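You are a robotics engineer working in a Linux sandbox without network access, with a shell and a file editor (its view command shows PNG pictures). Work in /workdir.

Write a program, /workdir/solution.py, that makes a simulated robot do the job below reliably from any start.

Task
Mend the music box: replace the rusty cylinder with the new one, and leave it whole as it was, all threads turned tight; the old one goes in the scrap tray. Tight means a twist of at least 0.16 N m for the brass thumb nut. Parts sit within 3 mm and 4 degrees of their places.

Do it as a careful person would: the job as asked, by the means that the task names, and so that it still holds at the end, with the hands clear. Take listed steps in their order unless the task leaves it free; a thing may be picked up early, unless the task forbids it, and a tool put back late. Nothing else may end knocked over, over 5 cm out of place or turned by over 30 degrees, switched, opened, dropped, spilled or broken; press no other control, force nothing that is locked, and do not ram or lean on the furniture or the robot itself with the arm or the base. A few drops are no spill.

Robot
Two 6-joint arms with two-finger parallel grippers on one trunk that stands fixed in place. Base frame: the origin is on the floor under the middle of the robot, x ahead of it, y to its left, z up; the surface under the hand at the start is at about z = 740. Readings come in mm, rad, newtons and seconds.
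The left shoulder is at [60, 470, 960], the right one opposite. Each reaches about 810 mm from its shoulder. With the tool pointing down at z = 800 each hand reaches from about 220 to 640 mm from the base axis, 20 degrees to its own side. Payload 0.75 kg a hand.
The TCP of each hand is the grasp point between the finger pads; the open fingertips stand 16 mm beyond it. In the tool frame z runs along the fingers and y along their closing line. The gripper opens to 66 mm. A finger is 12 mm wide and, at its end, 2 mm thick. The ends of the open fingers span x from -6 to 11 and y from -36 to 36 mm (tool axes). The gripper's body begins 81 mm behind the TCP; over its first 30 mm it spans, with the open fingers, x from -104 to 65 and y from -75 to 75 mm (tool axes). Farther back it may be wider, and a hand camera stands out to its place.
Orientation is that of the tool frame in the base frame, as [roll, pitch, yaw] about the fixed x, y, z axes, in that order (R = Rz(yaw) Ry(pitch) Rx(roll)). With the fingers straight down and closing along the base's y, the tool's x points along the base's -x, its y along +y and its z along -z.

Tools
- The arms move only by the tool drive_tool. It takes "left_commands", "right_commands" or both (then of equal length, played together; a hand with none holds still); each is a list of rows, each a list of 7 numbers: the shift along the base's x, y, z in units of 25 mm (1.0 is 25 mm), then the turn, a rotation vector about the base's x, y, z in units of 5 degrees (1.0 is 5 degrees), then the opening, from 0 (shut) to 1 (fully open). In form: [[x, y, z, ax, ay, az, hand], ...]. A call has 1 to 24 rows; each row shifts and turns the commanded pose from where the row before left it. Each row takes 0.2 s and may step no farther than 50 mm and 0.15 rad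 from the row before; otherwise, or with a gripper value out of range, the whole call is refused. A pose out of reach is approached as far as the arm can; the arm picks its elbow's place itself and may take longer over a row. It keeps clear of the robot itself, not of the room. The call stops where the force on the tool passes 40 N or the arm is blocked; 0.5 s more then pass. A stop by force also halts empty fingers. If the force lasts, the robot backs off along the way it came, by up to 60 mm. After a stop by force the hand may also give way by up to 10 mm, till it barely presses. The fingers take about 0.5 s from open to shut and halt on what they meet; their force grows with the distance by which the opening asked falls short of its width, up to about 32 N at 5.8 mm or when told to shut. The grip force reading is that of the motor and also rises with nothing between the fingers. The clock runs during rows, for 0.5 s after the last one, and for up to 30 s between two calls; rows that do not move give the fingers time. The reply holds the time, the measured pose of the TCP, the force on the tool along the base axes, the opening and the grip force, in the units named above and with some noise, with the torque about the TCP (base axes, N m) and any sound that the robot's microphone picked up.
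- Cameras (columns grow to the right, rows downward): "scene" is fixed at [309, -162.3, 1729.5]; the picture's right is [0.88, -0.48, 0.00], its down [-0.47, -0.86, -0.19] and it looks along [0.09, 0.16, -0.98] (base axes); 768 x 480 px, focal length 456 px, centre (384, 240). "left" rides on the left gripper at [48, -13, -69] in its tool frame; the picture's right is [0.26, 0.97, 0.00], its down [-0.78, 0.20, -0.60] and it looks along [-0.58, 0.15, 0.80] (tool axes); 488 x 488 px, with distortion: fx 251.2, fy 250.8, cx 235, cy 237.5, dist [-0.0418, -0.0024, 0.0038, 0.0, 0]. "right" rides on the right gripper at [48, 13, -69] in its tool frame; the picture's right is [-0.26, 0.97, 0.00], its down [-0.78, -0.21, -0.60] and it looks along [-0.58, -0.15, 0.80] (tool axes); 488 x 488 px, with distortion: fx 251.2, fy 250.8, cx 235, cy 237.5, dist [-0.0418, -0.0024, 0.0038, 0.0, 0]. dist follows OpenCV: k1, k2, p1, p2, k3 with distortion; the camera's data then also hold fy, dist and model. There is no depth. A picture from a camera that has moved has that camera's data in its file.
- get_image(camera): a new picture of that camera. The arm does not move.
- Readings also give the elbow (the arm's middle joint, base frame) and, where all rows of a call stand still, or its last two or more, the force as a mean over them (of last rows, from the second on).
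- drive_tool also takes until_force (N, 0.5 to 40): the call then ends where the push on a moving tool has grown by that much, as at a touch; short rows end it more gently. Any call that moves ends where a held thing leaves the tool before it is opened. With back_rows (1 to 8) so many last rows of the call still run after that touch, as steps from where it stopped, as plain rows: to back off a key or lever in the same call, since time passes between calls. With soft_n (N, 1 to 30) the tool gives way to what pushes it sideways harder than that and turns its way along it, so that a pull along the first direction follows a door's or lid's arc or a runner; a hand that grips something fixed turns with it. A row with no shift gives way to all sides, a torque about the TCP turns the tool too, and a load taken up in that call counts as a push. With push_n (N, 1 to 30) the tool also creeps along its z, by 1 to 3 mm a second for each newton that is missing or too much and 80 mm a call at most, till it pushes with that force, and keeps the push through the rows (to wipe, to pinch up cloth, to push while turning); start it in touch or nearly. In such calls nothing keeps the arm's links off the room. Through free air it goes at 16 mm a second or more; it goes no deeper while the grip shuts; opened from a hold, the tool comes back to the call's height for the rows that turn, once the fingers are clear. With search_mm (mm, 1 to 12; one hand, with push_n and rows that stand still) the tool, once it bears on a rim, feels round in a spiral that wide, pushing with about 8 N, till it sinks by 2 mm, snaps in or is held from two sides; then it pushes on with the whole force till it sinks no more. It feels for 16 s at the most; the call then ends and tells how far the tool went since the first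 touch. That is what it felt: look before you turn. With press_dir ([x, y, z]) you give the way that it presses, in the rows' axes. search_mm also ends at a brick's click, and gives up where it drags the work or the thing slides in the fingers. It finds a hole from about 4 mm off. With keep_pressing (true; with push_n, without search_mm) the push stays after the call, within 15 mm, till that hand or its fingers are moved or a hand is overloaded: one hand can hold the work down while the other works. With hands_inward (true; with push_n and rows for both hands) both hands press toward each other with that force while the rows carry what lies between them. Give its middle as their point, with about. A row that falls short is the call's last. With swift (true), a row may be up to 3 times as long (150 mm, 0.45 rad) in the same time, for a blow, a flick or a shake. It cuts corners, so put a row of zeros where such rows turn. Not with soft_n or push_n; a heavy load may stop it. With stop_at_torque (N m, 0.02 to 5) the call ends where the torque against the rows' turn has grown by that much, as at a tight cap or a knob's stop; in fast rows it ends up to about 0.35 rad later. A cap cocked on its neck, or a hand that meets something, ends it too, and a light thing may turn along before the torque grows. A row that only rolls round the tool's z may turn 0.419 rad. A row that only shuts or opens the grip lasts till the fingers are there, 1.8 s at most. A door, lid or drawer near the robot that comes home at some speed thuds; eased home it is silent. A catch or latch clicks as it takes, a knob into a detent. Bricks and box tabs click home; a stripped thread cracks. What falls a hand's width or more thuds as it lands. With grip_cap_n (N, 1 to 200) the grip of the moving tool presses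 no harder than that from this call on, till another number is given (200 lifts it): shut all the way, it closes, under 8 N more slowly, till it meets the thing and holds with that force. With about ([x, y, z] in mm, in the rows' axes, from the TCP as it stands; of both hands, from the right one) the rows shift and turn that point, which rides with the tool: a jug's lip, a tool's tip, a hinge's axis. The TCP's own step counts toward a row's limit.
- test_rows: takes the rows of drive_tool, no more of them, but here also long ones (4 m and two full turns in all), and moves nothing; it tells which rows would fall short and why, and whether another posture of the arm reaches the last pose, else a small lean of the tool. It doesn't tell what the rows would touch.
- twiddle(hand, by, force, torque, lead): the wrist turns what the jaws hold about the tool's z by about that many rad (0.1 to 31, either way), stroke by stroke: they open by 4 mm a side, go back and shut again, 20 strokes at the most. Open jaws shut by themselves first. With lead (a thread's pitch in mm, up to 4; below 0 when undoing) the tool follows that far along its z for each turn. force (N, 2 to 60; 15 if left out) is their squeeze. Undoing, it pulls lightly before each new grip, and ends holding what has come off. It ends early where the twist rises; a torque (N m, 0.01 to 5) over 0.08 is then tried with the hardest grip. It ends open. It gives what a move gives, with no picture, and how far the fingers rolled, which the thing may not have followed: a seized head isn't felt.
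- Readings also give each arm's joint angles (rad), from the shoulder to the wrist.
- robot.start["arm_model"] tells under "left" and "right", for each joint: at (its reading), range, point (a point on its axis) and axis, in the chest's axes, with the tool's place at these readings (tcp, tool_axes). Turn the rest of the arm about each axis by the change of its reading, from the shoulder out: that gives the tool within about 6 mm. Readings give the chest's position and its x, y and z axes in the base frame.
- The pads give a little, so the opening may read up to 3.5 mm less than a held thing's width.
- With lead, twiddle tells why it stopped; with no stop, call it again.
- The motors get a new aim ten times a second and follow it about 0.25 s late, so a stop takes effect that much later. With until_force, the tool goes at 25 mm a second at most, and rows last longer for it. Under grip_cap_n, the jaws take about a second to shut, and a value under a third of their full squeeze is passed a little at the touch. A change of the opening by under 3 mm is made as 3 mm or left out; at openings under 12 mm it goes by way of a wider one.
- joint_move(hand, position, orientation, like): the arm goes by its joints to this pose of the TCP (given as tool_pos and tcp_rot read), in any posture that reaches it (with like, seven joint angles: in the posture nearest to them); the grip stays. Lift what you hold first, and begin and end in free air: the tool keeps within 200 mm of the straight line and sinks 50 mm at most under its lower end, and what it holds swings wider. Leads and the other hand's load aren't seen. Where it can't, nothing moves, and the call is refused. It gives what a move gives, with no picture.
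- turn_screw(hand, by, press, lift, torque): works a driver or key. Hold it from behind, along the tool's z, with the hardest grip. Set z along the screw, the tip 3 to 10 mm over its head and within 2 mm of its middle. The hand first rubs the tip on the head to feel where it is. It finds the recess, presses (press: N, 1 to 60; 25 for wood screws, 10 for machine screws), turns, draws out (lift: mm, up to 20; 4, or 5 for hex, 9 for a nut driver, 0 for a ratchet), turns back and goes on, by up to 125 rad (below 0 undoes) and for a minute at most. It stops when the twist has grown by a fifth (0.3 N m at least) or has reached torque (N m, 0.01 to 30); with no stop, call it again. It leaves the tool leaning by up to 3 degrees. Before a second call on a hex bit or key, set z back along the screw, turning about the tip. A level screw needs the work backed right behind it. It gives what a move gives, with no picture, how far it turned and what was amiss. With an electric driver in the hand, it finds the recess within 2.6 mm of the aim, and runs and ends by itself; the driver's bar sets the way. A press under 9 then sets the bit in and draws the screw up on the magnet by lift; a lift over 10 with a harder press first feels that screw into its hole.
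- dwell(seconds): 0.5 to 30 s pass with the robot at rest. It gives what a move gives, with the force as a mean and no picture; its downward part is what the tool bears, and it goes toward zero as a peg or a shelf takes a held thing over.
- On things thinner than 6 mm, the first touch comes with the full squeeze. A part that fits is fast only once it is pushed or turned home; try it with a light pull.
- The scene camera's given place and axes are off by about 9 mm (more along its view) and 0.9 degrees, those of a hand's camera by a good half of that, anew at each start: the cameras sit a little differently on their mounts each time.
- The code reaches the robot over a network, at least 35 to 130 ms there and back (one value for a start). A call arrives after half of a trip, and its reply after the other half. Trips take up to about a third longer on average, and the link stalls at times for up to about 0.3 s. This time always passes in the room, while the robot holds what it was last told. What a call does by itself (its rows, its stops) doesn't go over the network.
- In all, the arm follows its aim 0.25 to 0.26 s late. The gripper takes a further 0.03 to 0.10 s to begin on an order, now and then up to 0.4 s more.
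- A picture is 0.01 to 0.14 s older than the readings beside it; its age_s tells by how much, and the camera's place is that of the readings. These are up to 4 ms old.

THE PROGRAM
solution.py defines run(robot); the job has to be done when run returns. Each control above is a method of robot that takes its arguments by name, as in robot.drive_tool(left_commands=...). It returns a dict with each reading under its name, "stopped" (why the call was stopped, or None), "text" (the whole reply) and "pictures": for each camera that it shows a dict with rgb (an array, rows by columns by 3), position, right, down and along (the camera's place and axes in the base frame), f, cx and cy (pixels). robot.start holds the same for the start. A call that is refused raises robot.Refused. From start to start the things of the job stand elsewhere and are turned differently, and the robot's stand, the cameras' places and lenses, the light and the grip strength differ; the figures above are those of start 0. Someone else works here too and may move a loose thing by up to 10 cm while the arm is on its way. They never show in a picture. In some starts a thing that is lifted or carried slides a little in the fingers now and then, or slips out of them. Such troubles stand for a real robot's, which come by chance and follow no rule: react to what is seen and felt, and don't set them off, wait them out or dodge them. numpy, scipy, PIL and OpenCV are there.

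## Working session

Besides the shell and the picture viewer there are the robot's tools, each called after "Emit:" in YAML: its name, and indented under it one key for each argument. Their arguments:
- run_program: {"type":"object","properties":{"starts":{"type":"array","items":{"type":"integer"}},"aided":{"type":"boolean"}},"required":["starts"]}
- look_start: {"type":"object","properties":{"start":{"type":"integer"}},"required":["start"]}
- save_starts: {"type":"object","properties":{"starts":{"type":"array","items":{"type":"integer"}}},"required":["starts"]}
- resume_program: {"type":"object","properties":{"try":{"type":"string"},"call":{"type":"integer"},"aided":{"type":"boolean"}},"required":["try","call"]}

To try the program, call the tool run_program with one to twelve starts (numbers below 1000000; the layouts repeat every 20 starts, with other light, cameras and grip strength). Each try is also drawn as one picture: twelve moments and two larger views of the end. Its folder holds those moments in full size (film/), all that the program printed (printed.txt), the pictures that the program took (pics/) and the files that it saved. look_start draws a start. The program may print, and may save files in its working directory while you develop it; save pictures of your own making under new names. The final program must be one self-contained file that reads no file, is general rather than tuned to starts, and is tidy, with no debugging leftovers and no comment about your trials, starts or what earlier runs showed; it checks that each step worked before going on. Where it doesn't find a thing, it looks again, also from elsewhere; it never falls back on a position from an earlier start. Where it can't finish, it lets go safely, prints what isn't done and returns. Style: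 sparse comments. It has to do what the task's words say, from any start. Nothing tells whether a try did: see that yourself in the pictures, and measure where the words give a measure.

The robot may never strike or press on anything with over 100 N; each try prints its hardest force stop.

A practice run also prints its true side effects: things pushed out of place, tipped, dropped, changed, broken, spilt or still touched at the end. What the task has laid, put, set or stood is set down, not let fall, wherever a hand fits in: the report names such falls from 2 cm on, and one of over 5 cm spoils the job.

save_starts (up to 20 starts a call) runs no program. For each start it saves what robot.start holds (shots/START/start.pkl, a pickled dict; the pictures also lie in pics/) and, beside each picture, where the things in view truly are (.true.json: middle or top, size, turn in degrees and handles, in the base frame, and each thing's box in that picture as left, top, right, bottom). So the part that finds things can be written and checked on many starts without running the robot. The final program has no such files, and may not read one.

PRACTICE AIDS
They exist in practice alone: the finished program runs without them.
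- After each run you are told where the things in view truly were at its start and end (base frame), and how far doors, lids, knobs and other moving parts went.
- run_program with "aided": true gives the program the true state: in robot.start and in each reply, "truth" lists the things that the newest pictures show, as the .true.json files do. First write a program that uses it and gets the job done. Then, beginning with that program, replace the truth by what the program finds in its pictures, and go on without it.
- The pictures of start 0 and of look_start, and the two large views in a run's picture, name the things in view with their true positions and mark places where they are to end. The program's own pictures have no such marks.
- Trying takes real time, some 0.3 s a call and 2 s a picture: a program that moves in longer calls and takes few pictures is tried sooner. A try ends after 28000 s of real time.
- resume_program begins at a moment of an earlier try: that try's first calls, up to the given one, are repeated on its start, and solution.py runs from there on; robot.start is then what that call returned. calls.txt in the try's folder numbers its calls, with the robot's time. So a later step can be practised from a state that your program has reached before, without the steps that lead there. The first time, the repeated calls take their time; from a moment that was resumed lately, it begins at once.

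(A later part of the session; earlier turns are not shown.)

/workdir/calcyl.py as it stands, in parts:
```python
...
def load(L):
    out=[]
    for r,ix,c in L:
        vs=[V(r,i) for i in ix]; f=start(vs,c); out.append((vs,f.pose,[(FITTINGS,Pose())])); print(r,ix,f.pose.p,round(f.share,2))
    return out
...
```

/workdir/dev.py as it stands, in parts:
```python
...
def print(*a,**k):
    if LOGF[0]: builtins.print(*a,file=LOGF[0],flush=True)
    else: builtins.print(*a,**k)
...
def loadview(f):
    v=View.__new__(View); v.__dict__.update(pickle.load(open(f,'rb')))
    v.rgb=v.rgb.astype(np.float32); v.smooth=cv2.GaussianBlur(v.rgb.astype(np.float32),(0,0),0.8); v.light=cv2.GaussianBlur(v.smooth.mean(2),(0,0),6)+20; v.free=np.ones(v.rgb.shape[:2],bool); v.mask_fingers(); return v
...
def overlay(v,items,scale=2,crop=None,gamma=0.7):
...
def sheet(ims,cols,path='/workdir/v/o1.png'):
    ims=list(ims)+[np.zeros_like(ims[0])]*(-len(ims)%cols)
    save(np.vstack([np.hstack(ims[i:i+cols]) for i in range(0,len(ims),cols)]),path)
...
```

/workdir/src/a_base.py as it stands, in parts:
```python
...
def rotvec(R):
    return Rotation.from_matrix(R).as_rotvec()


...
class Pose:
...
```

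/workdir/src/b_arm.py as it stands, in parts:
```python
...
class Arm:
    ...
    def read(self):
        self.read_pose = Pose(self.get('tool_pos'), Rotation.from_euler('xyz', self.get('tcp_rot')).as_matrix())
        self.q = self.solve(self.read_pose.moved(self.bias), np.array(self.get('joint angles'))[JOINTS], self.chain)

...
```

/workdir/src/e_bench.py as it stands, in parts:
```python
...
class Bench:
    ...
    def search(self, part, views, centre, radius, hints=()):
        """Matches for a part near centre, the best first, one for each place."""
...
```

```bash
cd /workdir && sed -n 700,800p runs/066_start435/log.txt | grep -v "^  File\|^    [a-z ~]*[~^]" | cut -c1-200
```

```text
height 5.8896546800120575
  c345 t453 l n14 p   58.3  112.1  858.7 tilt 0.8 q5  2.63 op 24.5 F  -0.8   0.8   9.8 Tz -0.07 
  c346 t453 l n1 p   58.2  112.1  858.8 tilt 0.7 q5  2.64 op 24.5 F   0.8  -0.9  -2.9 Tz -0.06 
  c347 t454 l n1 p   58.1  112.1  858.8 tilt 0.7 q5  2.64 op 24.5 F   1.8  -2.9  -9.0 Tz -0.01 
  c348 t455 l n1 p   58.1  112.3  858.8 tilt 0.7 q5  2.64 op 24.5 F   6.6  -6.5  -1.0 Tz -0.06 
  c349 t456 l n1 p   56.9  113.1  857.8 tilt 0.9 q5  2.64 op 35.5 F   3.4  -3.7   0.2 Tz  0.03 
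  c350 t458 l n5 p   56.6  113.2  878.1 tilt 0.7 q5  2.64 op 35.5 F   1.3  -1.1  -2.5 Tz  0.04 
  c351 t461 l n14 p   59.0  111.6  885.2 tilt 0.3 q5 -2.63 op 35.5 F   3.3  -2.4  -1.3 Tz  0.00 
  look v56 grid 4227 0.99 [ 0.01  0.39  0.07  0.01 -0.03  0.33]
   fit v56 case     s1.5 share 0.52 n 348 d   0.1   0.1   0.0 |   0.0   0.0   0.1
   fit v56 thumb nu s0.5 share 0.56 n 173 d   0.2  -0.2  -0.2 |   0.0   0.0   0.0
  c353 t463 l n7 p   54.3  112.9  863.4 tilt 0.5 q5 -2.65 op 35.5 F   0.8  -0.9   1.4 Tz  0.01 
 > creep l [ 57.9 111.3 858.9]    
  c354 t464 l n1 p   54.3  112.8  858.6 tilt 0.8 q5 -2.65 op 35.5 F  -3.6   3.6  -0.4 Tz -0.03 
 < creep left -0.3
  c355 t465 l n1 p   54.5  112.0  858.8 tilt 0.9 q5 -2.66 op 24.7 F  -4.6   5.0   0.2 Tz -0.02 
height 6.415042424578189
  c356 t468 l n14 p   56.0  107.8  860.8 tilt 0.7 q5  2.63 op 24.5 F   2.8  -4.2   8.4 Tz  0.01 
  c357 t469 l n1 p   56.2  108.8  861.2 tilt 0.6 q5  2.64 op 24.5 F   1.8  -1.2  -2.0 Tz -0.02 
  c358 t470 l n1 p   55.5  109.9  861.3 tilt 0.9 q5  2.64 op 24.5 F   2.3  -1.9  -1.7 Tz  0.03 
  c359 t471 l n1 p   55.3  110.8  861.6 tilt 1.1 q5  2.64 op 24.5 F   0.0  -0.8  -3.0 Tz  0.02 
  c360 t471 l n1 p   55.4  110.8  863.3 tilt 1.1 q5  2.64 op 24.5 F   1.4  -1.7  -2.5 Tz  0.00 
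  c361 t472 l n1 p   55.0  111.1  863.8 tilt 1.1 q5  2.64 op 24.5 F   1.4  -1.7  -2.6 Tz  0.01 
  c362 t473 l n1 p   54.8  111.2  864.8 tilt 1.3 q5  2.64 op 24.5 F   0.9  -0.3  -2.3 Tz  0.01 
  c363 t474 l n1 p   55.1  111.2  866.3 tilt 1.3 q5  2.64 op 24.5 F   1.3  -1.1  -2.5 Tz -0.02 
 > lift l 
  c364 t476 l n8 p   53.8  112.4  878.5 tilt 1.6 q5  2.63 op 24.5 F   0.3  -0.8  -2.2 Tz -0.01 
  c365 t477 l n1 p   55.2  111.2  885.5 tilt 1.6 q5  2.64 op 24.5 F   0.8  -0.6  -3.3 Tz  0.01 
 > put l thumb nut [ 58. 248. 746.]
 > travel l [ 56.1 244.5 802.3]
  c366 t478 l n1 p   55.2  111.4  898.6 tilt 1.6 q5  2.64 op 24.5 F   1.6  -1.4  -2.5 Tz  0.01 
  c367 t480 l n9 p   56.6  245.7  898.3 tilt 1.0 q5  2.41 op 24.5 F   3.5  -2.1  -1.1 Tz  0.00 
  c368 t482 l n7 p   54.7  244.8  804.0 tilt 0.6 q5  2.41 op 24.5 F   0.3  -0.3   1.0 Tz  0.00 
  look v57 grid 2913 0.90 [ 0.96  0.51 -0.01 -0.12  0.21 -0.03]
   fit v57 thumb nu s2.0 share 0.09 n 134 d   0.2  -0.6  -2.1 |   0.0   0.0   0.0
   fit v57 thumb nu s8.0 share 0.34 n 141 d   4.0 -10.7   9.7 |   0.0   0.0   0.0
  c370 t485 l n10 p   52.8  254.7  777.9 tilt 0.9 q5  2.40 op 24.5 F   0.7  -1.6   0.4 Tz  0.00 
 > creep l [ 51.9 255.1 767.6]
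  c371 t486 l n1 p   53.1  254.8  777.6 tilt 0.9 q5  2.40 op 24.5 F  -1.1   0.4  11.5 Tz -0.01 
  c372 t487 l n1 p   53.0  254.8  777.7 tilt 0.9 q5  2.40 op 24.5 F   3.5  -1.4   6.2 Tz -0.03 
 < creep left 10.0
 > lift l 
  c373 t489 l n8 p   54.6  255.5  792.9 tilt 0.7 q5  2.42 op 24.5 F   0.0   0.1  -2.8 Tz  0.04 
  c374 t490 l n1 p   51.3  255.1  801.9 tilt 1.1 q5  2.40 op 24.5 F   4.2  -1.0  -2.6 Tz  0.01 
Traceback (most recent call last):
dev.Failed: something is in the way of the thumb nut

! mishap in nut1 Failed('something is in the way of the thumb nut') call 374
== checkpoint mishap2 call 374 t 489.5
Starting the step over: something is in the way of the thumb nut
 > put l thumb nut [ 34. 308. 746.]
 > travel l [ 27.9 315.2 792.6]
  c375 t492 l n6 p   28.6  314.8  794.7 tilt 0.8 q5  2.30 op 24.5 F   4.0  -1.4  -1.2 Tz  0.02 
  look v58 grid 4347 0.96 [-0.05 -0.18 -0.17  0.09  0.02 -0.01]
   fit v58 thumb nu s2.0 share 0.29 n 143 d   0.0  -0.1   0.2 |   0.0   0.0   0.0
   fit v58 thumb nu s8.0 share 0.29 n 143 d   0.0  -0.1   0.2 |   0.0   0.0   0.0
  c377 t494 l n7 p   27.4  315.2  777.8 tilt 0.8 q5  2.31 op 24.5 F   1.3  -0.1   1.0 Tz  0.00 
 > creep l [ 27.9 315.2 767.5]
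  c378 t495 l n1 p   27.5  315.3  777.3 tilt 0.8 q5  2.29 op 24.5 F  -2.8   1.8   9.0 Tz  0.01 
  c379 t495 l n1 p   27.6  315.3  777.3 tilt 0.8 q5  2.29 op 24.5 F  -2.1  -0.4   6.2 Tz -0.01 
 < creep left 9.8
 > lift l 
  c380 t498 l n8 p   30.2  314.6  793.5 tilt 0.7 q5  2.29 op 24.5 F   0.8  -0.2  -3.3 Tz -0.01 
  c381 t498 l n1 p   25.0  316.0  801.2 tilt 1.2 q5  2.29 op 24.5 F   3.1  -1.1  -2.4 Tz  0.02 
Starting the step over: something is in the way of the thumb nut
 > put l thumb nut [ 10. 368. 746.]
 > travel l [  4.  375.3 792.5]
  c382 t501 l n6 p    3.8  375.3  794.0 tilt 0.7 q5  2.17 op 24.5 F   2.8  -0.8  -2.6 Tz  0.00 
  look v59 grid 3816 0.89 [-0.17  0.09 -0.1   0.01 -0.01 -0.14]
   fit v59 thumb nu s2.0 share 0.27 n 143 d  -0.0   0.0   0.2 |   0.0   0.0   0.0
   fit v59 thumb nu s8.0 share 0.26 n 143 d  -0.0   0.0   0.2 |   0.0   0.0   0.0
  c384 t503 l n7 p    3.8  375.8  777.1 tilt 0.3 q5  2.17 op 24.5 F  -1.6   0.5   9.1 Tz  0.05 
 > creep l [  4.  375.3 767.3]
  c385 t504 l n1 p    3.9  375.8  777.0 tilt 0.3 q5  2.17 op 24.5 F  -4.0   1.8  15.0 Tz -0.01 
  c386 t504 l n2 p    3.9  375.8  777.1 tilt 0.3 q5  2.17 op 24.5 F   0.2   0.2   5.3 Tz -0.01 
 < creep left 9.8
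 > lift l 
  c387 t507 l n8 p    8.0  374.2  793.9 tilt 0.3 q5  2.18 op 24.5 F  -0.2  -0.1  -2.8 Tz  0.02 
  c388 t507 l n1 p    1.0  375.7  799.9 tilt 0.8 q5  2.17 op 24.5 F   2.8  -0.6  -1.6 Tz -0.02 
Starting the step over: something is in the way of the thumb nut
 > put l thumb nut [-50. 404. 746.]
 > travel l [-56.  411.3 792.3]
  c389 t510 l n6 p  -55.5  411.4  795.4 tilt 0.8 q5  2.08 op 24.5 F   2.9  -0.8  -1.6 Tz -0.01 
  look v60 grid 3045 0.89 [-0.14 -1.23  0.05  0.29 -0.02 -0.11]
   fit v60 thumb nu s2.0 share 0.27 n 143 d  -0.0   0.0  -0.2 |   0.0   0.0   0.0
```

```bash
cd /workdir && cat > t48.py <<'E'
from dev import *
ims=[cv2.resize(loadview('runs/066_start435/views/%03d.pkl'%i).rgb.astype(np.uint8),None,fx=1.3,fy=1.3) for i in (55,56,57,58)]
sheet(ims,2)
E
python3 t48.py
```

```text
(no output)
```

View /workdir/v/o1.png

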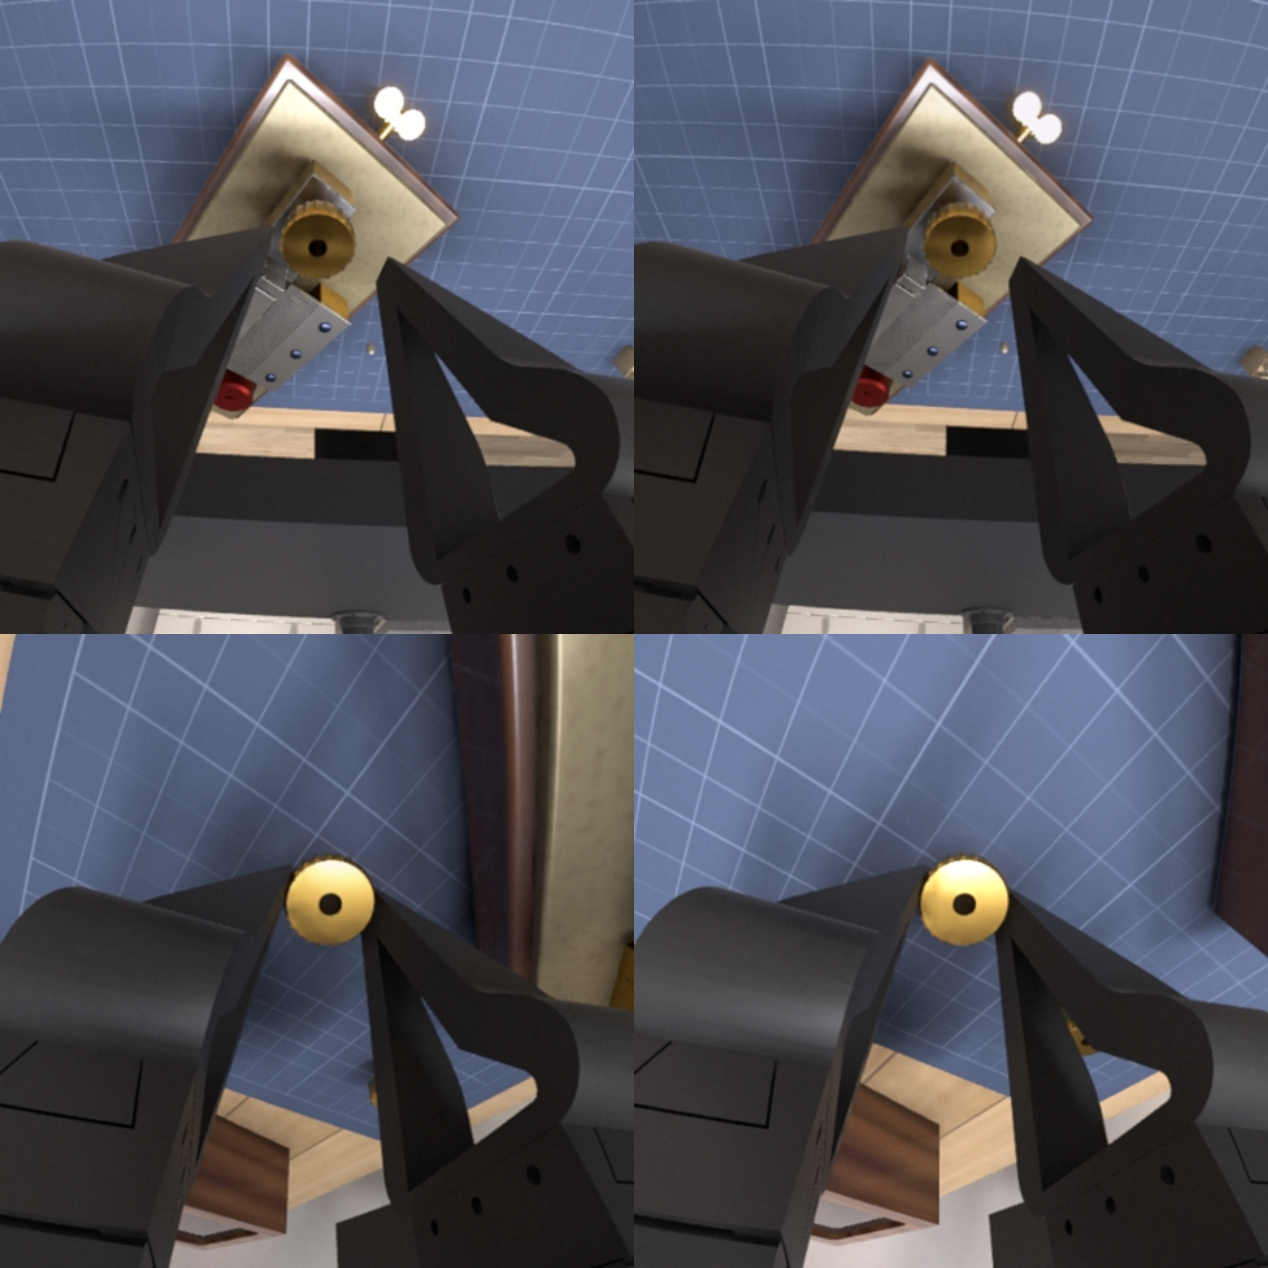

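```bash
cd /workdir && cat > t48.py <<'E'
from dev import *
v=loadview('runs/066_start435/views/057.pkl')
n,nv,job=pickle.load(open('runs/066_start435/ck_mishap2.pkl','rb'))
nut=job.nuts[1]
print('local now',nut.local.p,np.degrees(rotvec(nut.local.R)))
nominal=NUT_GRIPS[0].tool.inv()
print('nominal',nominal.p)
ims=[overlay(v,[(NUT,v.tool*nominal)],4,((v.tool*nominal)(20*UP),230)),overlay(v,[(NUT,v.tool*nut.local)],4,((v.tool*nominal)(20*UP),230))]
best=[]
for dx in (-8,-4,0,4,8):
  for dz in (-6,0,6):
    for ty in (-0.4,-0.2,0,0.2,0.4):
        g=v.tool*Pose((dx,0,dz))*Pose((0,0,8),rot([0,ty,0]))*Pose((0,0,-8))*nominal
        f=Fit([v],NUT,g,(3,0.5,3,0.0,0.1,0),[],v.tool*Pose((0,0,8)))
        l=v.tool.inv()*f.pose
        best.append((f.share,f.count,l(21*UP),np.degrees(np.arctan2(l.R[0,2],-l.R[2,2])),f.pose))
best.sort(key=lambda b:-b[0])
for b in best[:12]: print('%.2f'%b[0],b[1],b[2],'%.1f'%b[3])
ims.append(overlay(v,[(NUT,best[0][4])],4,((v.tool*nominal)(20*UP),230)))
sheet(ims,3)
E
python3 t48.py
```

```text
local now [ 8.78 -3.44 21.54] [-171.39   52.61    0.15]
nominal [ 0.   0.  29.5]
0.72 122 [ 3.95 -0.39  8.28] 13.6
0.71 126 [ 4.13 -0.44  8.02] 13.2
0.71 126 [ 4.15 -0.46  7.96] 13.2
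0.71 126 [ 4.1  -0.43  8.05] 13.3
0.71 126 [ 4.16 -0.46  7.94] 13.2
0.71 126 [ 4.1  -0.43  8.08] 13.1
0.71 124 [ 4.05 -0.41  8.19] 13.1
0.71 127 [ 4.1  -0.43  8.06] 13.3
0.70 125 [ 4.06 -0.42  8.13] 13.2
0.70 127 [ 4.14 -0.44  8.03] 13.0
0.70 125 [ 4.02 -0.4   8.2 ] 13.4
0.70 125 [ 4.04 -0.4   8.2 ] 13.1
```

View /workdir/v/o1.png

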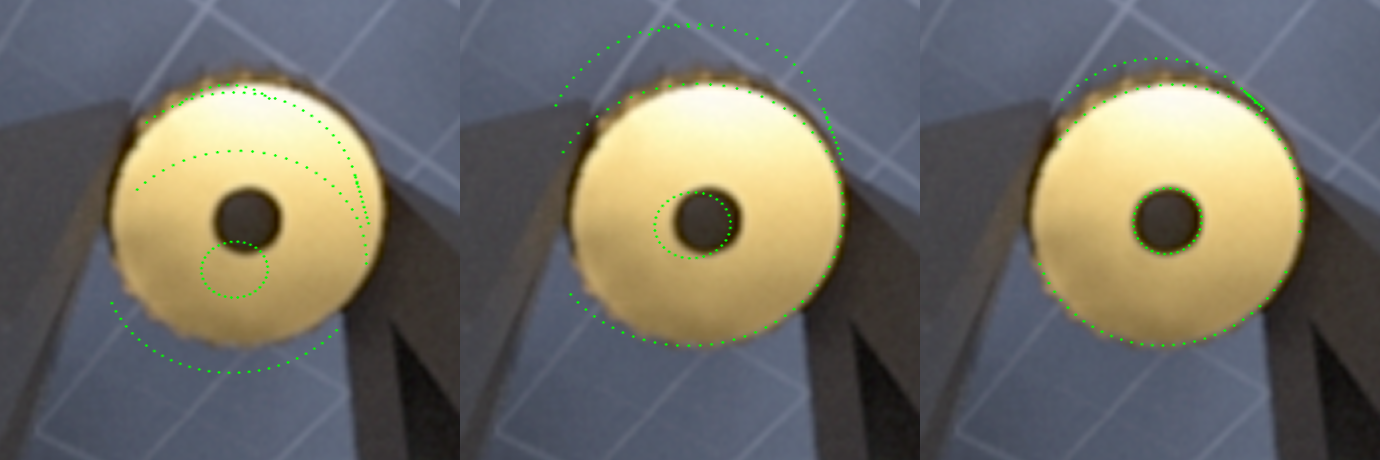

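```bash
cd /workdir && cat > slips.py <<'E'
import glob,re,numpy as np
np.set_printoptions(precision=0,suppress=True)
n=0;tot=0
for f in sorted(glob.glob('runs/*/log.txt')):
    L=open(f).read().split('\n')
    full=any('checkpoint survey' in l for l in L)
    tot+=full
    for i,l in enumerate(L):
        m=re.match(r"! mishap in (\w+) Failed\('the (.*) has slipped",l)
        if not m: continue
        cs=[x for x in L[max(i-60,0):i] if re.match(r'  c\d+ ',x)][-2:]
        P=[np.array(re.search(r'p +(\S+) +(\S+) +(\S+) tilt',c).groups(),float) for c in cs]
        ctx=[x for x in L[max(i-60,0):i] if x.startswith(' > ')][-2:]
        fo=next((x for x in L[i:] if x.startswith('! found') or x.startswith('FAILED')),'')
        row=re.search(r'n(\d+) .*stopped in row (\d+)',cs[-1])
        print(f[5:18],'F' if full else 'r',m[1],m[2][:8],'from',P[0],'at',P[-1],row.groups() if row else '',[c.split()[1] for c in ctx],fo[8:60])
print(tot)
E
python3 slips.py
```

```text
036_start217/ F nut0 thumb nu from [ 17. 220. 883.] at [ 20. 310. 884.] ('9', '6') ['put', 'travel'] thumb nut [ 34.87 378.72 757.47] tilt 71
037_start214/ F cover cover from [ 20. 523. 956.] at [ 31. 383. 957.] ('24', '8') ['seat', 'travel'] cover [ 29.88 421.97 791.75] tilt 0
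037_start217/ F nut0 thumb nu from [ 22. 368. 788.] at [ 22. 368. 788.]  ['travel', 'creep'] thumb nut [ 20.87 368.62 759.45] tilt 0
037_start217/ F on1 thumb nu from [-31. 324. 799.] at [-30. 324. 895.] ('8', '6') ['seat', 'travel'] thumb nut [-45.66 324.47 757.47] tilt 71
038_start222/ F cover cover from [ 23. 523. 847.] at [ 24. 524. 856.] ('1', '1') ['creep', 'lift'] cover [ 22.15 522.6  785.75] tilt 0
038_start227/ F nut0 thumb nu from [ 35. 302. 881.] at [ 33. 397. 882.] ('8', '7') ['put', 'travel'] thumb nut [ 29.75 363.18 759.45] tilt 0
038_start228/ F open cover from [ 23. 524. 840.] at [ 24. 524. 839.]  ['travel', 'creep'] cover [  3.61 526.92 785.75] tilt 0
039_start240/ F bridge bridge from [ 65. 236. 880.] at [ 65. 236. 880.]  ['put', 'travel'] n bridge Failed('the bridge is not to be found') cal
039_start241/ F nut1 thumb nu from [ 30.  87. 896.] at [ 30.  88. 896.]  ['put', 'travel'] thumb nut [135.78  -7.95 759.  ] tilt 90
039_start243/ F nut0 thumb nu from [-41. 301. 881.] at [-38. 298. 817.] ('7', '5') ['put', 'travel'] thumb nut [-46.25 313.77 757.47] tilt 71
039_start243/ F scrap rusty cy from [ -41. -157.  815.] at [ -41. -157.  815.]  ['lift', 'travel'] rusty cylinder [ -70.66 -127.64  760.  ] tilt 1
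039_start243/ F new new cyli from [  6.  95. 874.] at [  5.  95. 875.]  ['seat', 'travel'] new cylinder [-23.6   63.54 831.  ] tilt 1
039_start243/ F bridge2 bridge from [ 14. 238. 877.] at [ 15. 237. 877.]  ['seat', 'travel'] bridge [ 15.63 279.29 757.85] tilt 0
039_start243/ F on1 thumb nu from [ 46.  72. 898.] at [ 46.  71. 897.]  ['seat', 'travel'] thumb nut [ 48.13  85.02 804.65] tilt 0
039_start243/ F cover cover from [ 37. 125. 960.] at [ 37. 125. 960.]  ['seat', 'travel'] n cover Failed('the cover is not to be found') call 
039_start244/ F open cover from [ 20. 473. 976.] at [ 20. 473. 976.]  ['put', 'travel'] cover [ 21.75 431.92 791.75] tilt 0
039_start244/ F bridge bridge from [ 56. 295. 881.] at [ 56. 295. 881.]  ['put', 'travel'] n bridge Failed('the bridge is not to be found') cal
039_start245/ F open cover from [ 19. 448. 974.] at [ 19. 448. 975.]  ['put', 'travel'] cover [ 23.93 416.09 791.75] tilt 0
039_start246/ F open cover from [ 30. 320. 962.] at [ 29. 320. 963.]  ['put', 'travel'] n open Failed('the cover is not to be found') call 2
039_start250/ F nut1 thumb nu from [ 86. 190. 893.] at [ 86. 190. 893.]  ['put', 'travel'] thumb nut [ 60.05 157.47 759.45] tilt 0
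039_start250/ F scrap rusty cy from [  -7. -164.  835.] at [  -9. -165.  834.]  ['lift', 'travel'] rusty cylinder [ -51.93 -130.78  760.  ] tilt 1
039_start250/ F new new cyli from [-106.   14.  870.] at [-107.   15.  870.]  ['seat', 'travel'] new cylinder [-136.6   -16.12  760.  ] tilt 1
039_start250/ F bridge2 bridge from [-25. 184. 875.] at [-24. 183. 875.]  ['seat', 'travel'] n bridge2 Failed('the bridge is not to be found') ca
039_start252/ F bridge bridge from [ 22. 155. 879.] at [ 22. 156. 879.]  ['put', 'travel'] bridge [ 86.86 138.11 757.85] tilt 0
041_start405/ F cover cover from [  9. 525. 856.] at [  8. 523. 945.] ('8', '7') ['seat', 'travel'] cover [  1.87 525.24 785.75] tilt 0
041_start407/ F new new cyli from [ -60. -234.  795.] at [ -59. -233.  822.]  ['put', 'travel'] new cylinder [ -55.51 -233.92  760.  ] tilt 1
041_start407/ F new new cyli from [-143.   21.  782.] at [-142.   19.  798.] ('2', '2') ['creep', 'lift'] new cylinder [-141.75   16.09  760.  ] tilt 1
041_start407/ F new new cyli from [-141.   18.  796.] at [-139.   18.  868.] ('7', '5') ['seat', 'travel'] new cylinder [-138.67   15.1   760.  ] tilt 1
041_start411/ F bridge bridge from [  9. 194. 875.] at [ -4. 290. 880.] ('15', '8') ['put', 'travel'] bridge [-58.12 234.63 803.05] tilt 0
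041_start412/ F on1 thumb nu from [102. 178. 801.] at [100. 176. 891.] ('7', '7') ['seat', 'travel'] thumb nut [ 99.58 174.14 759.45] tilt 0
047_start252/ r bridge bridge from [ 90. 140. 800.] at [ 90. 139. 826.] ('2', '2') ['put', 'travel'] bridge [ 82.6  136.69 757.85] tilt 0
051_start253/ F new new cyli from [-104.  -13.  862.] at [-105.  -13.  863.]  ['seat', 'travel'] new cylinder [-126.59  -49.05  760.  ] tilt 1
051_start253/ F bridge2 bridge from [ 46. 237. 882.] at [ 47. 236. 882.]  ['seat', 'travel'] bridge [ 53.13 273.34 788.23] tilt 19
051_start253/ F on0 thumb nu from [  6. 273. 884.] at [  6. 273. 884.]  ['seat', 'travel'] thumb nut [-61.17 390.65 757.47] tilt 71
051_start254/ F scrap rusty cy from [   8. -130.  829.] at [   8. -130.  829.]  ['lift', 'travel'] rusty cylinder [-12.64 -94.43 760.  ] tilt 1
051_start254/ F new new cyli from [-40. -58. 812.] at [-40. -57. 812.]  ['put', 'travel'] new cylinder [-47.13 -95.14 760.  ] tilt 1
051_start254/ F bridge2 bridge from [ 65. 239. 877.] at [ 65. 238. 877.]  ['seat', 'travel'] bridge [113.38 308.34 755.  ] tilt 108
051_start254/ F on0 thumb nu from [  8. 270. 882.] at [  8. 270. 882.]  ['seat', 'travel'] thumb nut [  8.14 281.04 759.45] tilt 0
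051_start255/ F scrap rusty cy from [-18. 138. 865.] at [-18. 138. 865.]  ['put', 'travel'] rusty cylinder [ -7.18 158.03 814.3 ] tilt 32
051_start255/ F bridge2 bridge from [ -8. 159. 877.] at [ -8. 159. 877.]  ['seat', 'travel'] bridge [  0.12 194.6  803.78] tilt 0
051_start256/ F nut0 thumb nu from [ 32. 320. 854.] at [ 32. 320. 853.]  ['put', 'travel'] thumb nut [-27.19 382.41 759.45] tilt 180
051_start257/ F open cover from [  6.  88. 973.] at [  6.  88. 973.]  ['put', 'travel'] n open Failed('the cover is not to be found') call 4
051_start258/ F open cover from [ 25. 433. 963.] at [ 25. 433. 964.]  ['put', 'travel'] cover [ 29.65 388.93 791.75] tilt 0
051_start258/ F nut0 thumb nu from [ 75. 354. 864.] at [ 73. 355. 876.] ('8', '8') ['creep', 'lift'] thumb nut [ 72.98 354.75 842.95] tilt 0
051_start258/ F nut0 thumb nu from [ 75. 377. 862.] at [ 75. 377. 875.]  ['creep', 'lift'] thumb nut [ 73.54 354.25 842.95] tilt 0
051_start258/ F nut0 thumb nu from [149. 402. 884.] at [150. 402. 884.]  ['put', 'travel'] thumb nut [127.32 389.96 759.45] tilt 0
051_start258/ F scrap rusty cy from [-148.   35.  883.] at [-148.   34.  884.]  ['put', 'travel'] rusty cylinder [-142.02   60.51  760.  ] tilt 1
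051_start258/ F new new cyli from [-98. 103. 878.] at [-97. 103. 878.]  ['seat', 'travel'] new cylinder [-115.29   65.58  760.  ] tilt 1
051_start258/ F on1 thumb nu from [-59. 352. 895.] at [-59. 351. 895.]  ['seat', 'travel'] thumb nut [-61.47 361.09 759.45] tilt 0
051_start258/ F cover cover from [ 28. 399. 964.] at [ 29. 400. 964.]  ['seat', 'travel'] cover [ 15.21 460.88 790.73] tilt 3
051_start259/ F bridge bridge from [132. 237. 878.] at [132. 237. 878.]  ['put', 'travel'] bridge [117.64 237.47 757.85] tilt 0
051_start259/ F scrap rusty cy from [-76.   5. 822.] at [-76.   5. 822.]  ['lift', 'travel'] rusty cylinder [-86.89  18.55 760.  ] tilt 1
051_start259/ F bridge2 bridge from [ 30. 246. 880.] at [ 30. 246. 880.]  ['seat', 'travel'] bridge [ 145.63 -239.19  760.75] tilt 2
051_start259/ F on0 thumb nu from [ 61. 354. 882.] at [ 61. 353. 881.]  ['seat', 'travel'] thumb nut [ 65.4  391.44 759.45] tilt 180
051_start260/ F open cover from [ 28. 326. 965.] at [ 28. 327. 965.]  ['put', 'travel'] cover [ 11.02 305.69 811.47] tilt 24
051_start260/ F open cover from [ -2. 318. 871.] at [ -1. 317. 896.] ('2', '2') ['creep', 'lift'] cover [ -0.11 317.85 808.83] tilt 20
051_start260/ F bridge bridge from [-23. 186. 876.] at [-78. 278. 882.] ('11', '7') ['put', 'travel'] bridge [-61.9  246.01 817.12] tilt 12
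051_start260/ F scrap rusty cy from [-44. -96. 824.] at [-44. -96. 824.]  ['lift', 'travel'] rusty cylinder [-54.58 -82.31 760.  ] tilt 1
051_start260/ F new new cyli from [-36. 142. 881.] at [-36. 143. 881.]  ['seat', 'travel'] n new Failed('the new cylinder is not to be found') 
053_start259/ r on0 thumb nu from [-125.  150.  802.] at [-125.  152.  862.] ('7', '4') ['seat', 'travel'] thumb nut [-124.38  151.75  759.45] tilt 0
053_start259/ r on0 thumb nu from [-125.  154.  895.] at [-36. 247. 889.] ('20', '11') ['seat', 'travel'] thumb nut [-150.85  249.42  757.47] tilt 71
056_start426/ F open cover from [ 29. 179. 885.] at [ 31. 178. 932.] ('8', '5') ['creep', 'lift'] cover [ 30.44 177.24 830.75] tilt 0
056_start426/ F new new cyli from [ -53. -242.  796.] at [ -54. -242.  800.] ('2', '1') ['put', 'travel'] new cylinder [ -55.87 -240.03  760.  ] tilt 1
056_start431/ F bridge bridge from [ -1. 200. 876.] at [ 76. 276. 879.] ('11', '7') ['put', 'travel'] bridge [114.97 261.63 755.  ] tilt 108
063_start1004 F open cover from [ 35.  90. 967.] at [ 20. 410. 977.] ('24', '17') ['put', 'travel'] cover [ 22.17 371.48 791.75] tilt 0
063_start1004 F bridge2 bridge from [ 65. 308. 878.] at [ 43. 132. 878.] ('13', '10') ['seat', 'travel'] bridge [ 82.63 204.11 755.  ] tilt 108
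063_start1021 F bridge2 bridge from [ 32. 334. 877.] at [ 13. 243. 879.] ('14', '6') ['seat', 'travel'] bridge [ 71.34 304.89 755.  ] tilt 108
066_start434/ F on0 thumb nu from [  5. 308. 884.] at [  4. 297. 882.] ('24', '4') ['seat', 'travel'] thumb nut [-12.52 316.09 757.47] tilt 71
066_start435/ F nut0 thumb nu from [-77. 345. 886.] at [-73. 346. 802.] ('7', '7') ['put', 'travel'] thumb nut [-73.97 346.31 759.45] tilt 0
066_start436/ F scrap rusty cy from [  7. 189. 877.] at [-104.   -2.  884.] ('17', '13') ['put', 'travel'] n scrap Failed('the rusty cylinder is not to be foun
066_start437/ F scrap rusty cy from [-106.   11.  780.] at [-106.   12.  811.] ('5', '5') ['creep', 'lift'] rusty cylinder [-108.28   11.65  760.  ] tilt 1
066_start437/ F on0 thumb nu from [ 21. 380. 799.] at [ 22. 379. 877.] ('7', '6') ['seat', 'travel'] thumb nut [ 23.36 378.73 759.45] tilt 0
066_start440/ F scrap rusty cy from [ 10. 165. 838.] at [ 10. 165. 863.] ('5', '5') ['creep', 'lift'] rusty cylinder [  4.64 168.44 814.3 ] tilt 32
100
```

```bash
cd /workdir && cat > offs.py <<'E'
import glob,re,sys,numpy as np
np.set_printoptions(precision=1,suppress=True,linewidth=200)
E=[]
for f in sorted(glob.glob(f'runs/{sys.argv[1]}*/log.txt')):
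    L=open(f).read().split('\n'); es=[]
    for i,l in enumerate(L):
        if l.startswith('height'):
            j=max(k for k in range(i-25,i) if L[k].startswith(' > creep'))
            g=np.array(L[j][L[j].index('[')+1:L[j].index(']')].split(),float)
            k=next(k for k in range(j,i) if L[k].startswith(' < creep'))
            c=next(L[m] for m in range(k,j-3,-1) if re.match(r'  c\d+ ',L[m]))
            p=np.array(re.search(r'p +(\S+) +(\S+) +(\S+) tilt',c).groups(),float)
            es.append(np.r_[p-g,k-j-1])
    es=np.array(es); d=np.hypot(*es[:,:2].T); E+=list(es)
    print(f[5:18],len(d),'med %.1f max %.1f'%(np.median(d),d.max()),'>2:',(d>2).sum(),es[d.argmax()])
E=np.array(E); d=np.hypot(*E[:,:2].T); print(np.percentile(d,[50,75,90,95,99]))
for n in range(0,8): 
    s=E[:,3]==n
    if s.any(): print(n,s.sum(),np.percentile(d[s],[50,90,100]))
E
python3 offs.py 066; python3 offs.py 063 | tail -9
```

```text
066_start432/ 33 med 2.3 max 5.0 >2: 19 [-4.4  2.3  0.2  1. ]
066_start433/ 32 med 1.1 max 5.0 >2: 9 [-4.8  1.3  0.9  1. ]
066_start434/ 32 med 1.6 max 5.2 >2: 12 [-3.   4.2  0.5  1. ]
066_start435/ 16 med 2.0 max 4.4 >2: 8 [-2.5  3.6  0.5  1. ]
066_start436/ 16 med 1.8 max 5.4 >2: 8 [-3.9  3.7  0.7  1. ]
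066_start437/ 32 med 2.7 max 4.9 >2: 23 [-1.5  4.7  0.7  1. ]
066_start438/ 32 med 2.6 max 5.4 >2: 22 [-4.   3.6 -1.1  1. ]
066_start439/ 32 med 2.9 max 5.0 >2: 22 [-3.9  3.1  0.   1. ]
066_start440/ 32 med 2.4 max 5.3 >2: 19 [-4.4  2.9 -0.8  1. ]
066_start441/ 32 med 1.5 max 4.2 >2: 10 [-2.3  3.5 -1.5  1. ]
066_start442/ 32 med 1.8 max 4.2 >2: 12 [-4.   1.3 -2.   2. ]
066_start443/ 32 med 2.1 max 5.7 >2: 17 [-2.2  5.3 -0.2  1. ]
[2.1 3.2 4.2 4.7 5.2]
1 47 [4.6 5.1 5.7]
2 145 [2.8 3.7 4.5]
3 80 [1.4 2.4 2.7]
4 28 [1.  1.5 1.7]
5 8 [0.7 1.1 1.4]
6 8 [0.8 1.2 1.3]
7 7 [1.3 1.8 2.4]
063_start427/ 32 med 3.0 max 5.9 >2: 22 [-5.6  2.  -0.5  1. ]
[2.2 3.1 4.1 4.6 5.3]
1 45 [4.5 5.3 6. ]
2 175 [2.9 3.7 4.2]
3 82 [1.6 2.7 3.1]
4 30 [1.  1.7 2.2]
5 16 [0.5 1.2 1.5]
6 6 [0.7 0.9 0.9]
7 5 [0.7 1.8 2.1]
```

```bash
cd /workdir && sed -n 66,100p src/b_arm.py; grep -n "c3[0-3][0-9] " runs/066_start435/log.txt | cut -c1-110 | head -42
```

```text
        """True tool pose in the mat's frame, and its Jacobian."""
        x = self.errors if errors is None else errors
        lever = self.chain(q)[1][2] / 400
        tool, J = self.chain(q + x[:6] + np.r_[0, x[18:20] * lever[1:3], 0, 0, 0])
        foot = Pose(self.points[1])
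        frame = self.cell.base * foot.moved(x[6:12]) * foot.inv()
        return (frame * tool).moved(x[20:]), np.vstack([frame.R @ J[:3], frame.R @ J[3:]])

    def mount(self, errors=None):
        return CAMERA_MOUNT[self.name].moved((self.errors if errors is None else errors)[12:18])

    @property
    def pose(self):
        return self.true_chain(self.q)[0]

    @property
    def aim(self):
        """The commanded joints. Each trails its command by its droop and its slack."""
        return self.q + DROOP + self.slack

    @property
    def foot(self):
        return self.cell.base(self.points[1] + self.errors[6:9])[:2]

    def stretch(self, pose):
        """How far the wrist is from the shoulder with the tool at this pose."""
        return np.linalg.norm(pose((0, 0, -200)) - self.cell.base(self.points[1] + self.errors[6:9]))

    def bearing(self, point):
        return np.arctan2(*(point[:2] - self.foot)[::-1])

    def solve(self, pose, q, chain):
        q = q.copy()
        for _ in range(40):
            tool, J = chain(q)
639:  c300 t395 l n1 p   55.6  109.4  862.0 tilt 0.4 q5 -2.65 op 35.5 F  -2.3   2.7   0.1 Tz  0.01 
640:  c301 t395 l n1 p   56.3  108.8  860.0 tilt 0.4 q5 -2.65 op 35.5 F  -3.8   3.8   0.6 Tz  0.00 
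641:  c302 t396 l n1 p   57.7  107.4  858.9 tilt 0.3 q5 -2.65 op 35.5 F  -4.1   2.7   0.4 Tz -0.01 
642:  c303 t397 l n1 p   57.7  107.6  858.2 tilt 0.3 q5 -2.65 op 35.5 F  -2.7   2.3   1.0 Tz  0.02 
643:  c304 t398 l n1 p   58.1  107.1  857.5 tilt 0.2 q5 -2.65 op 35.5 F  -1.4   1.5   1.0 Tz -0.03 
644:  c305 t398 l n1 p   58.4  106.9  855.7 tilt 0.2 q5 -2.65 op 35.5 F   1.0  -0.7   1.1 Tz -0.02 
646:  c306 t399 l n1 p   58.3  107.1  855.1 tilt 0.2 q5 -2.65 op 24.5 F   1.9  -1.9   5.1 Tz -0.02 
648:  c307 t403 l n14 p   58.1  106.5  855.7 tilt 0.4 q5  2.64 op 24.5 F   0.5  -0.7   9.1 Tz -0.01 
649:  c308 t404 l n1 p   57.7  106.8  852.4 tilt 0.3 q5  2.65 op 36.4 F  -1.5   0.4   0.3 Tz -0.01 
650:  c309 t405 l n5 p   60.7  105.4  873.9 tilt 0.3 q5  2.65 op 36.4 F   2.0  -1.5  -1.7 Tz -0.01 
651:  c310 t409 l n14 p   63.3  105.2  879.0 tilt 0.9 q5 -2.64 op 36.4 F   3.9  -2.7   0.0 Tz  0.01 
655:  c312 t410 l n6 p   52.2  109.1  858.9 tilt 0.7 q5 -2.65 op 36.4 F   5.6  -4.2  -1.0 Tz  0.03 
657:  c313 t411 l n1 p   54.8  107.0  862.6 tilt 0.1 q5 -2.65 op 36.4 F  -1.3   1.4  -1.4 Tz -0.01 
658:  c314 t412 l n1 p   55.2  106.7  863.5 tilt 0.2 q5 -2.65 op 36.4 F  -2.8   3.2   0.2 Tz  0.01 
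659:  c315 t413 l n1 p   56.4  105.9  865.0 tilt 0.5 q5 -2.65 op 36.4 F  -3.1   2.3  -0.4 Tz  0.00 
660:  c316 t414 l n1 p   58.0  106.0  864.7 tilt 0.7 q5 -2.65 op 36.4 F  -0.4  -0.3   1.0 Tz -0.01 
661:  c317 t414 l n1 p   58.6  106.5  863.2 tilt 0.9 q5 -2.65 op 36.4 F   0.5  -0.7   0.5 Tz  0.00 
662:  c318 t415 l n1 p   58.7  107.1  862.4 tilt 0.9 q5 -2.65 op 36.4 F   0.3  -0.8  -0.3 Tz  0.00 
663:  c319 t416 l n1 p   56.9  108.5  858.6 tilt 0.1 q5 -2.65 op 36.4 F  -2.8   2.5   0.4 Tz -0.03 
664:  c320 t417 l n1 p   56.6  108.7  856.6 tilt 0.2 q5 -2.65 op 36.4 F  -3.3   3.3  -0.6 Tz -0.02 
666:  c321 t418 l n1 p   56.4  108.1  856.9 tilt 0.2 q5 -2.65 op 24.7 F  -3.9   3.3   0.4 Tz  0.02 
668:  c322 t421 l n14 p   57.3  109.0  857.0 tilt 0.8 q5  2.64 op 24.5 F  -1.3   0.9  10.1 Tz -0.05 
669:  c323 t422 l n1 p   58.0  108.2  856.3 tilt 0.4 q5  2.65 op 35.5 F   1.3  -0.1   1.0 Tz -0.01 
670:  c324 t424 l n5 p   58.1  108.2  876.7 tilt 0.3 q5  2.64 op 35.5 F   1.1  -0.6  -1.6 Tz -0.01 
671:  c325 t427 l n14 p   62.0  106.3  883.6 tilt 0.8 q5 -2.64 op 35.5 F   1.3  -1.7  -1.2 Tz  0.02 
675:  c327 t429 l n7 p   53.3  109.7  861.8 tilt 0.6 q5 -2.65 op 35.5 F   0.9  -0.8   0.6 Tz  0.01 
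677:  c328 t430 l n1 p   54.4  110.0  858.0 tilt 0.8 q5 -2.65 op 35.5 F  -2.8   2.4   0.5 Tz  0.00 
679:  c329 t431 l n1 p   54.1  108.4  857.5 tilt 0.9 q5 -2.65 op 24.5 F  -4.2   4.4   2.0 Tz  0.01 
681:  c330 t434 l n14 p   57.1  114.4  858.1 tilt 1.8 q5  2.63 op 24.5 F  -3.8   4.5   9.3 Tz -0.03 
682:  c331 t435 l n1 p   56.9  114.4  858.2 tilt 1.7 q5  2.64 op 24.5 F   2.3  -0.7  -2.0 Tz -0.05 
683:  c332 t436 l n1 p   56.8  114.4  858.2 tilt 1.6 q5  2.64 op 24.5 F   0.4  -0.2  -3.4 Tz -0.03 
684:  c333 t437 l n1 p   56.8  114.4  858.3 tilt 1.6 q5  2.64 op 24.5 F   2.6   0.6  -5.9 Tz -0.05 
685:  c334 t437 l n1 p   56.7  114.4  858.3 tilt 1.6 q5  2.64 op 24.5 F   1.9   0.0  -9.2 Tz -0.01 
686:  c335 t438 l n1 p   56.9  114.5  858.1 tilt 1.4 q5  2.64 op 24.5 F   1.7  -0.9   5.4 Tz -0.02 
687:  c336 t439 l n1 p   54.8  110.9  858.2 tilt 1.2 q5  2.64 op 36.6 F   1.1  -0.6   0.3 Tz -0.03 
688:  c337 t441 l n5 p   56.5  109.6  877.5 tilt 0.6 q5  2.64 op 36.6 F   0.8   0.0  -1.6 Tz -0.04 
689:  c338 t444 l n14 p   57.0  108.6  880.9 tilt 0.4 q5 -2.64 op 36.6 F   1.3  -1.7  -0.5 Tz  0.00 
```

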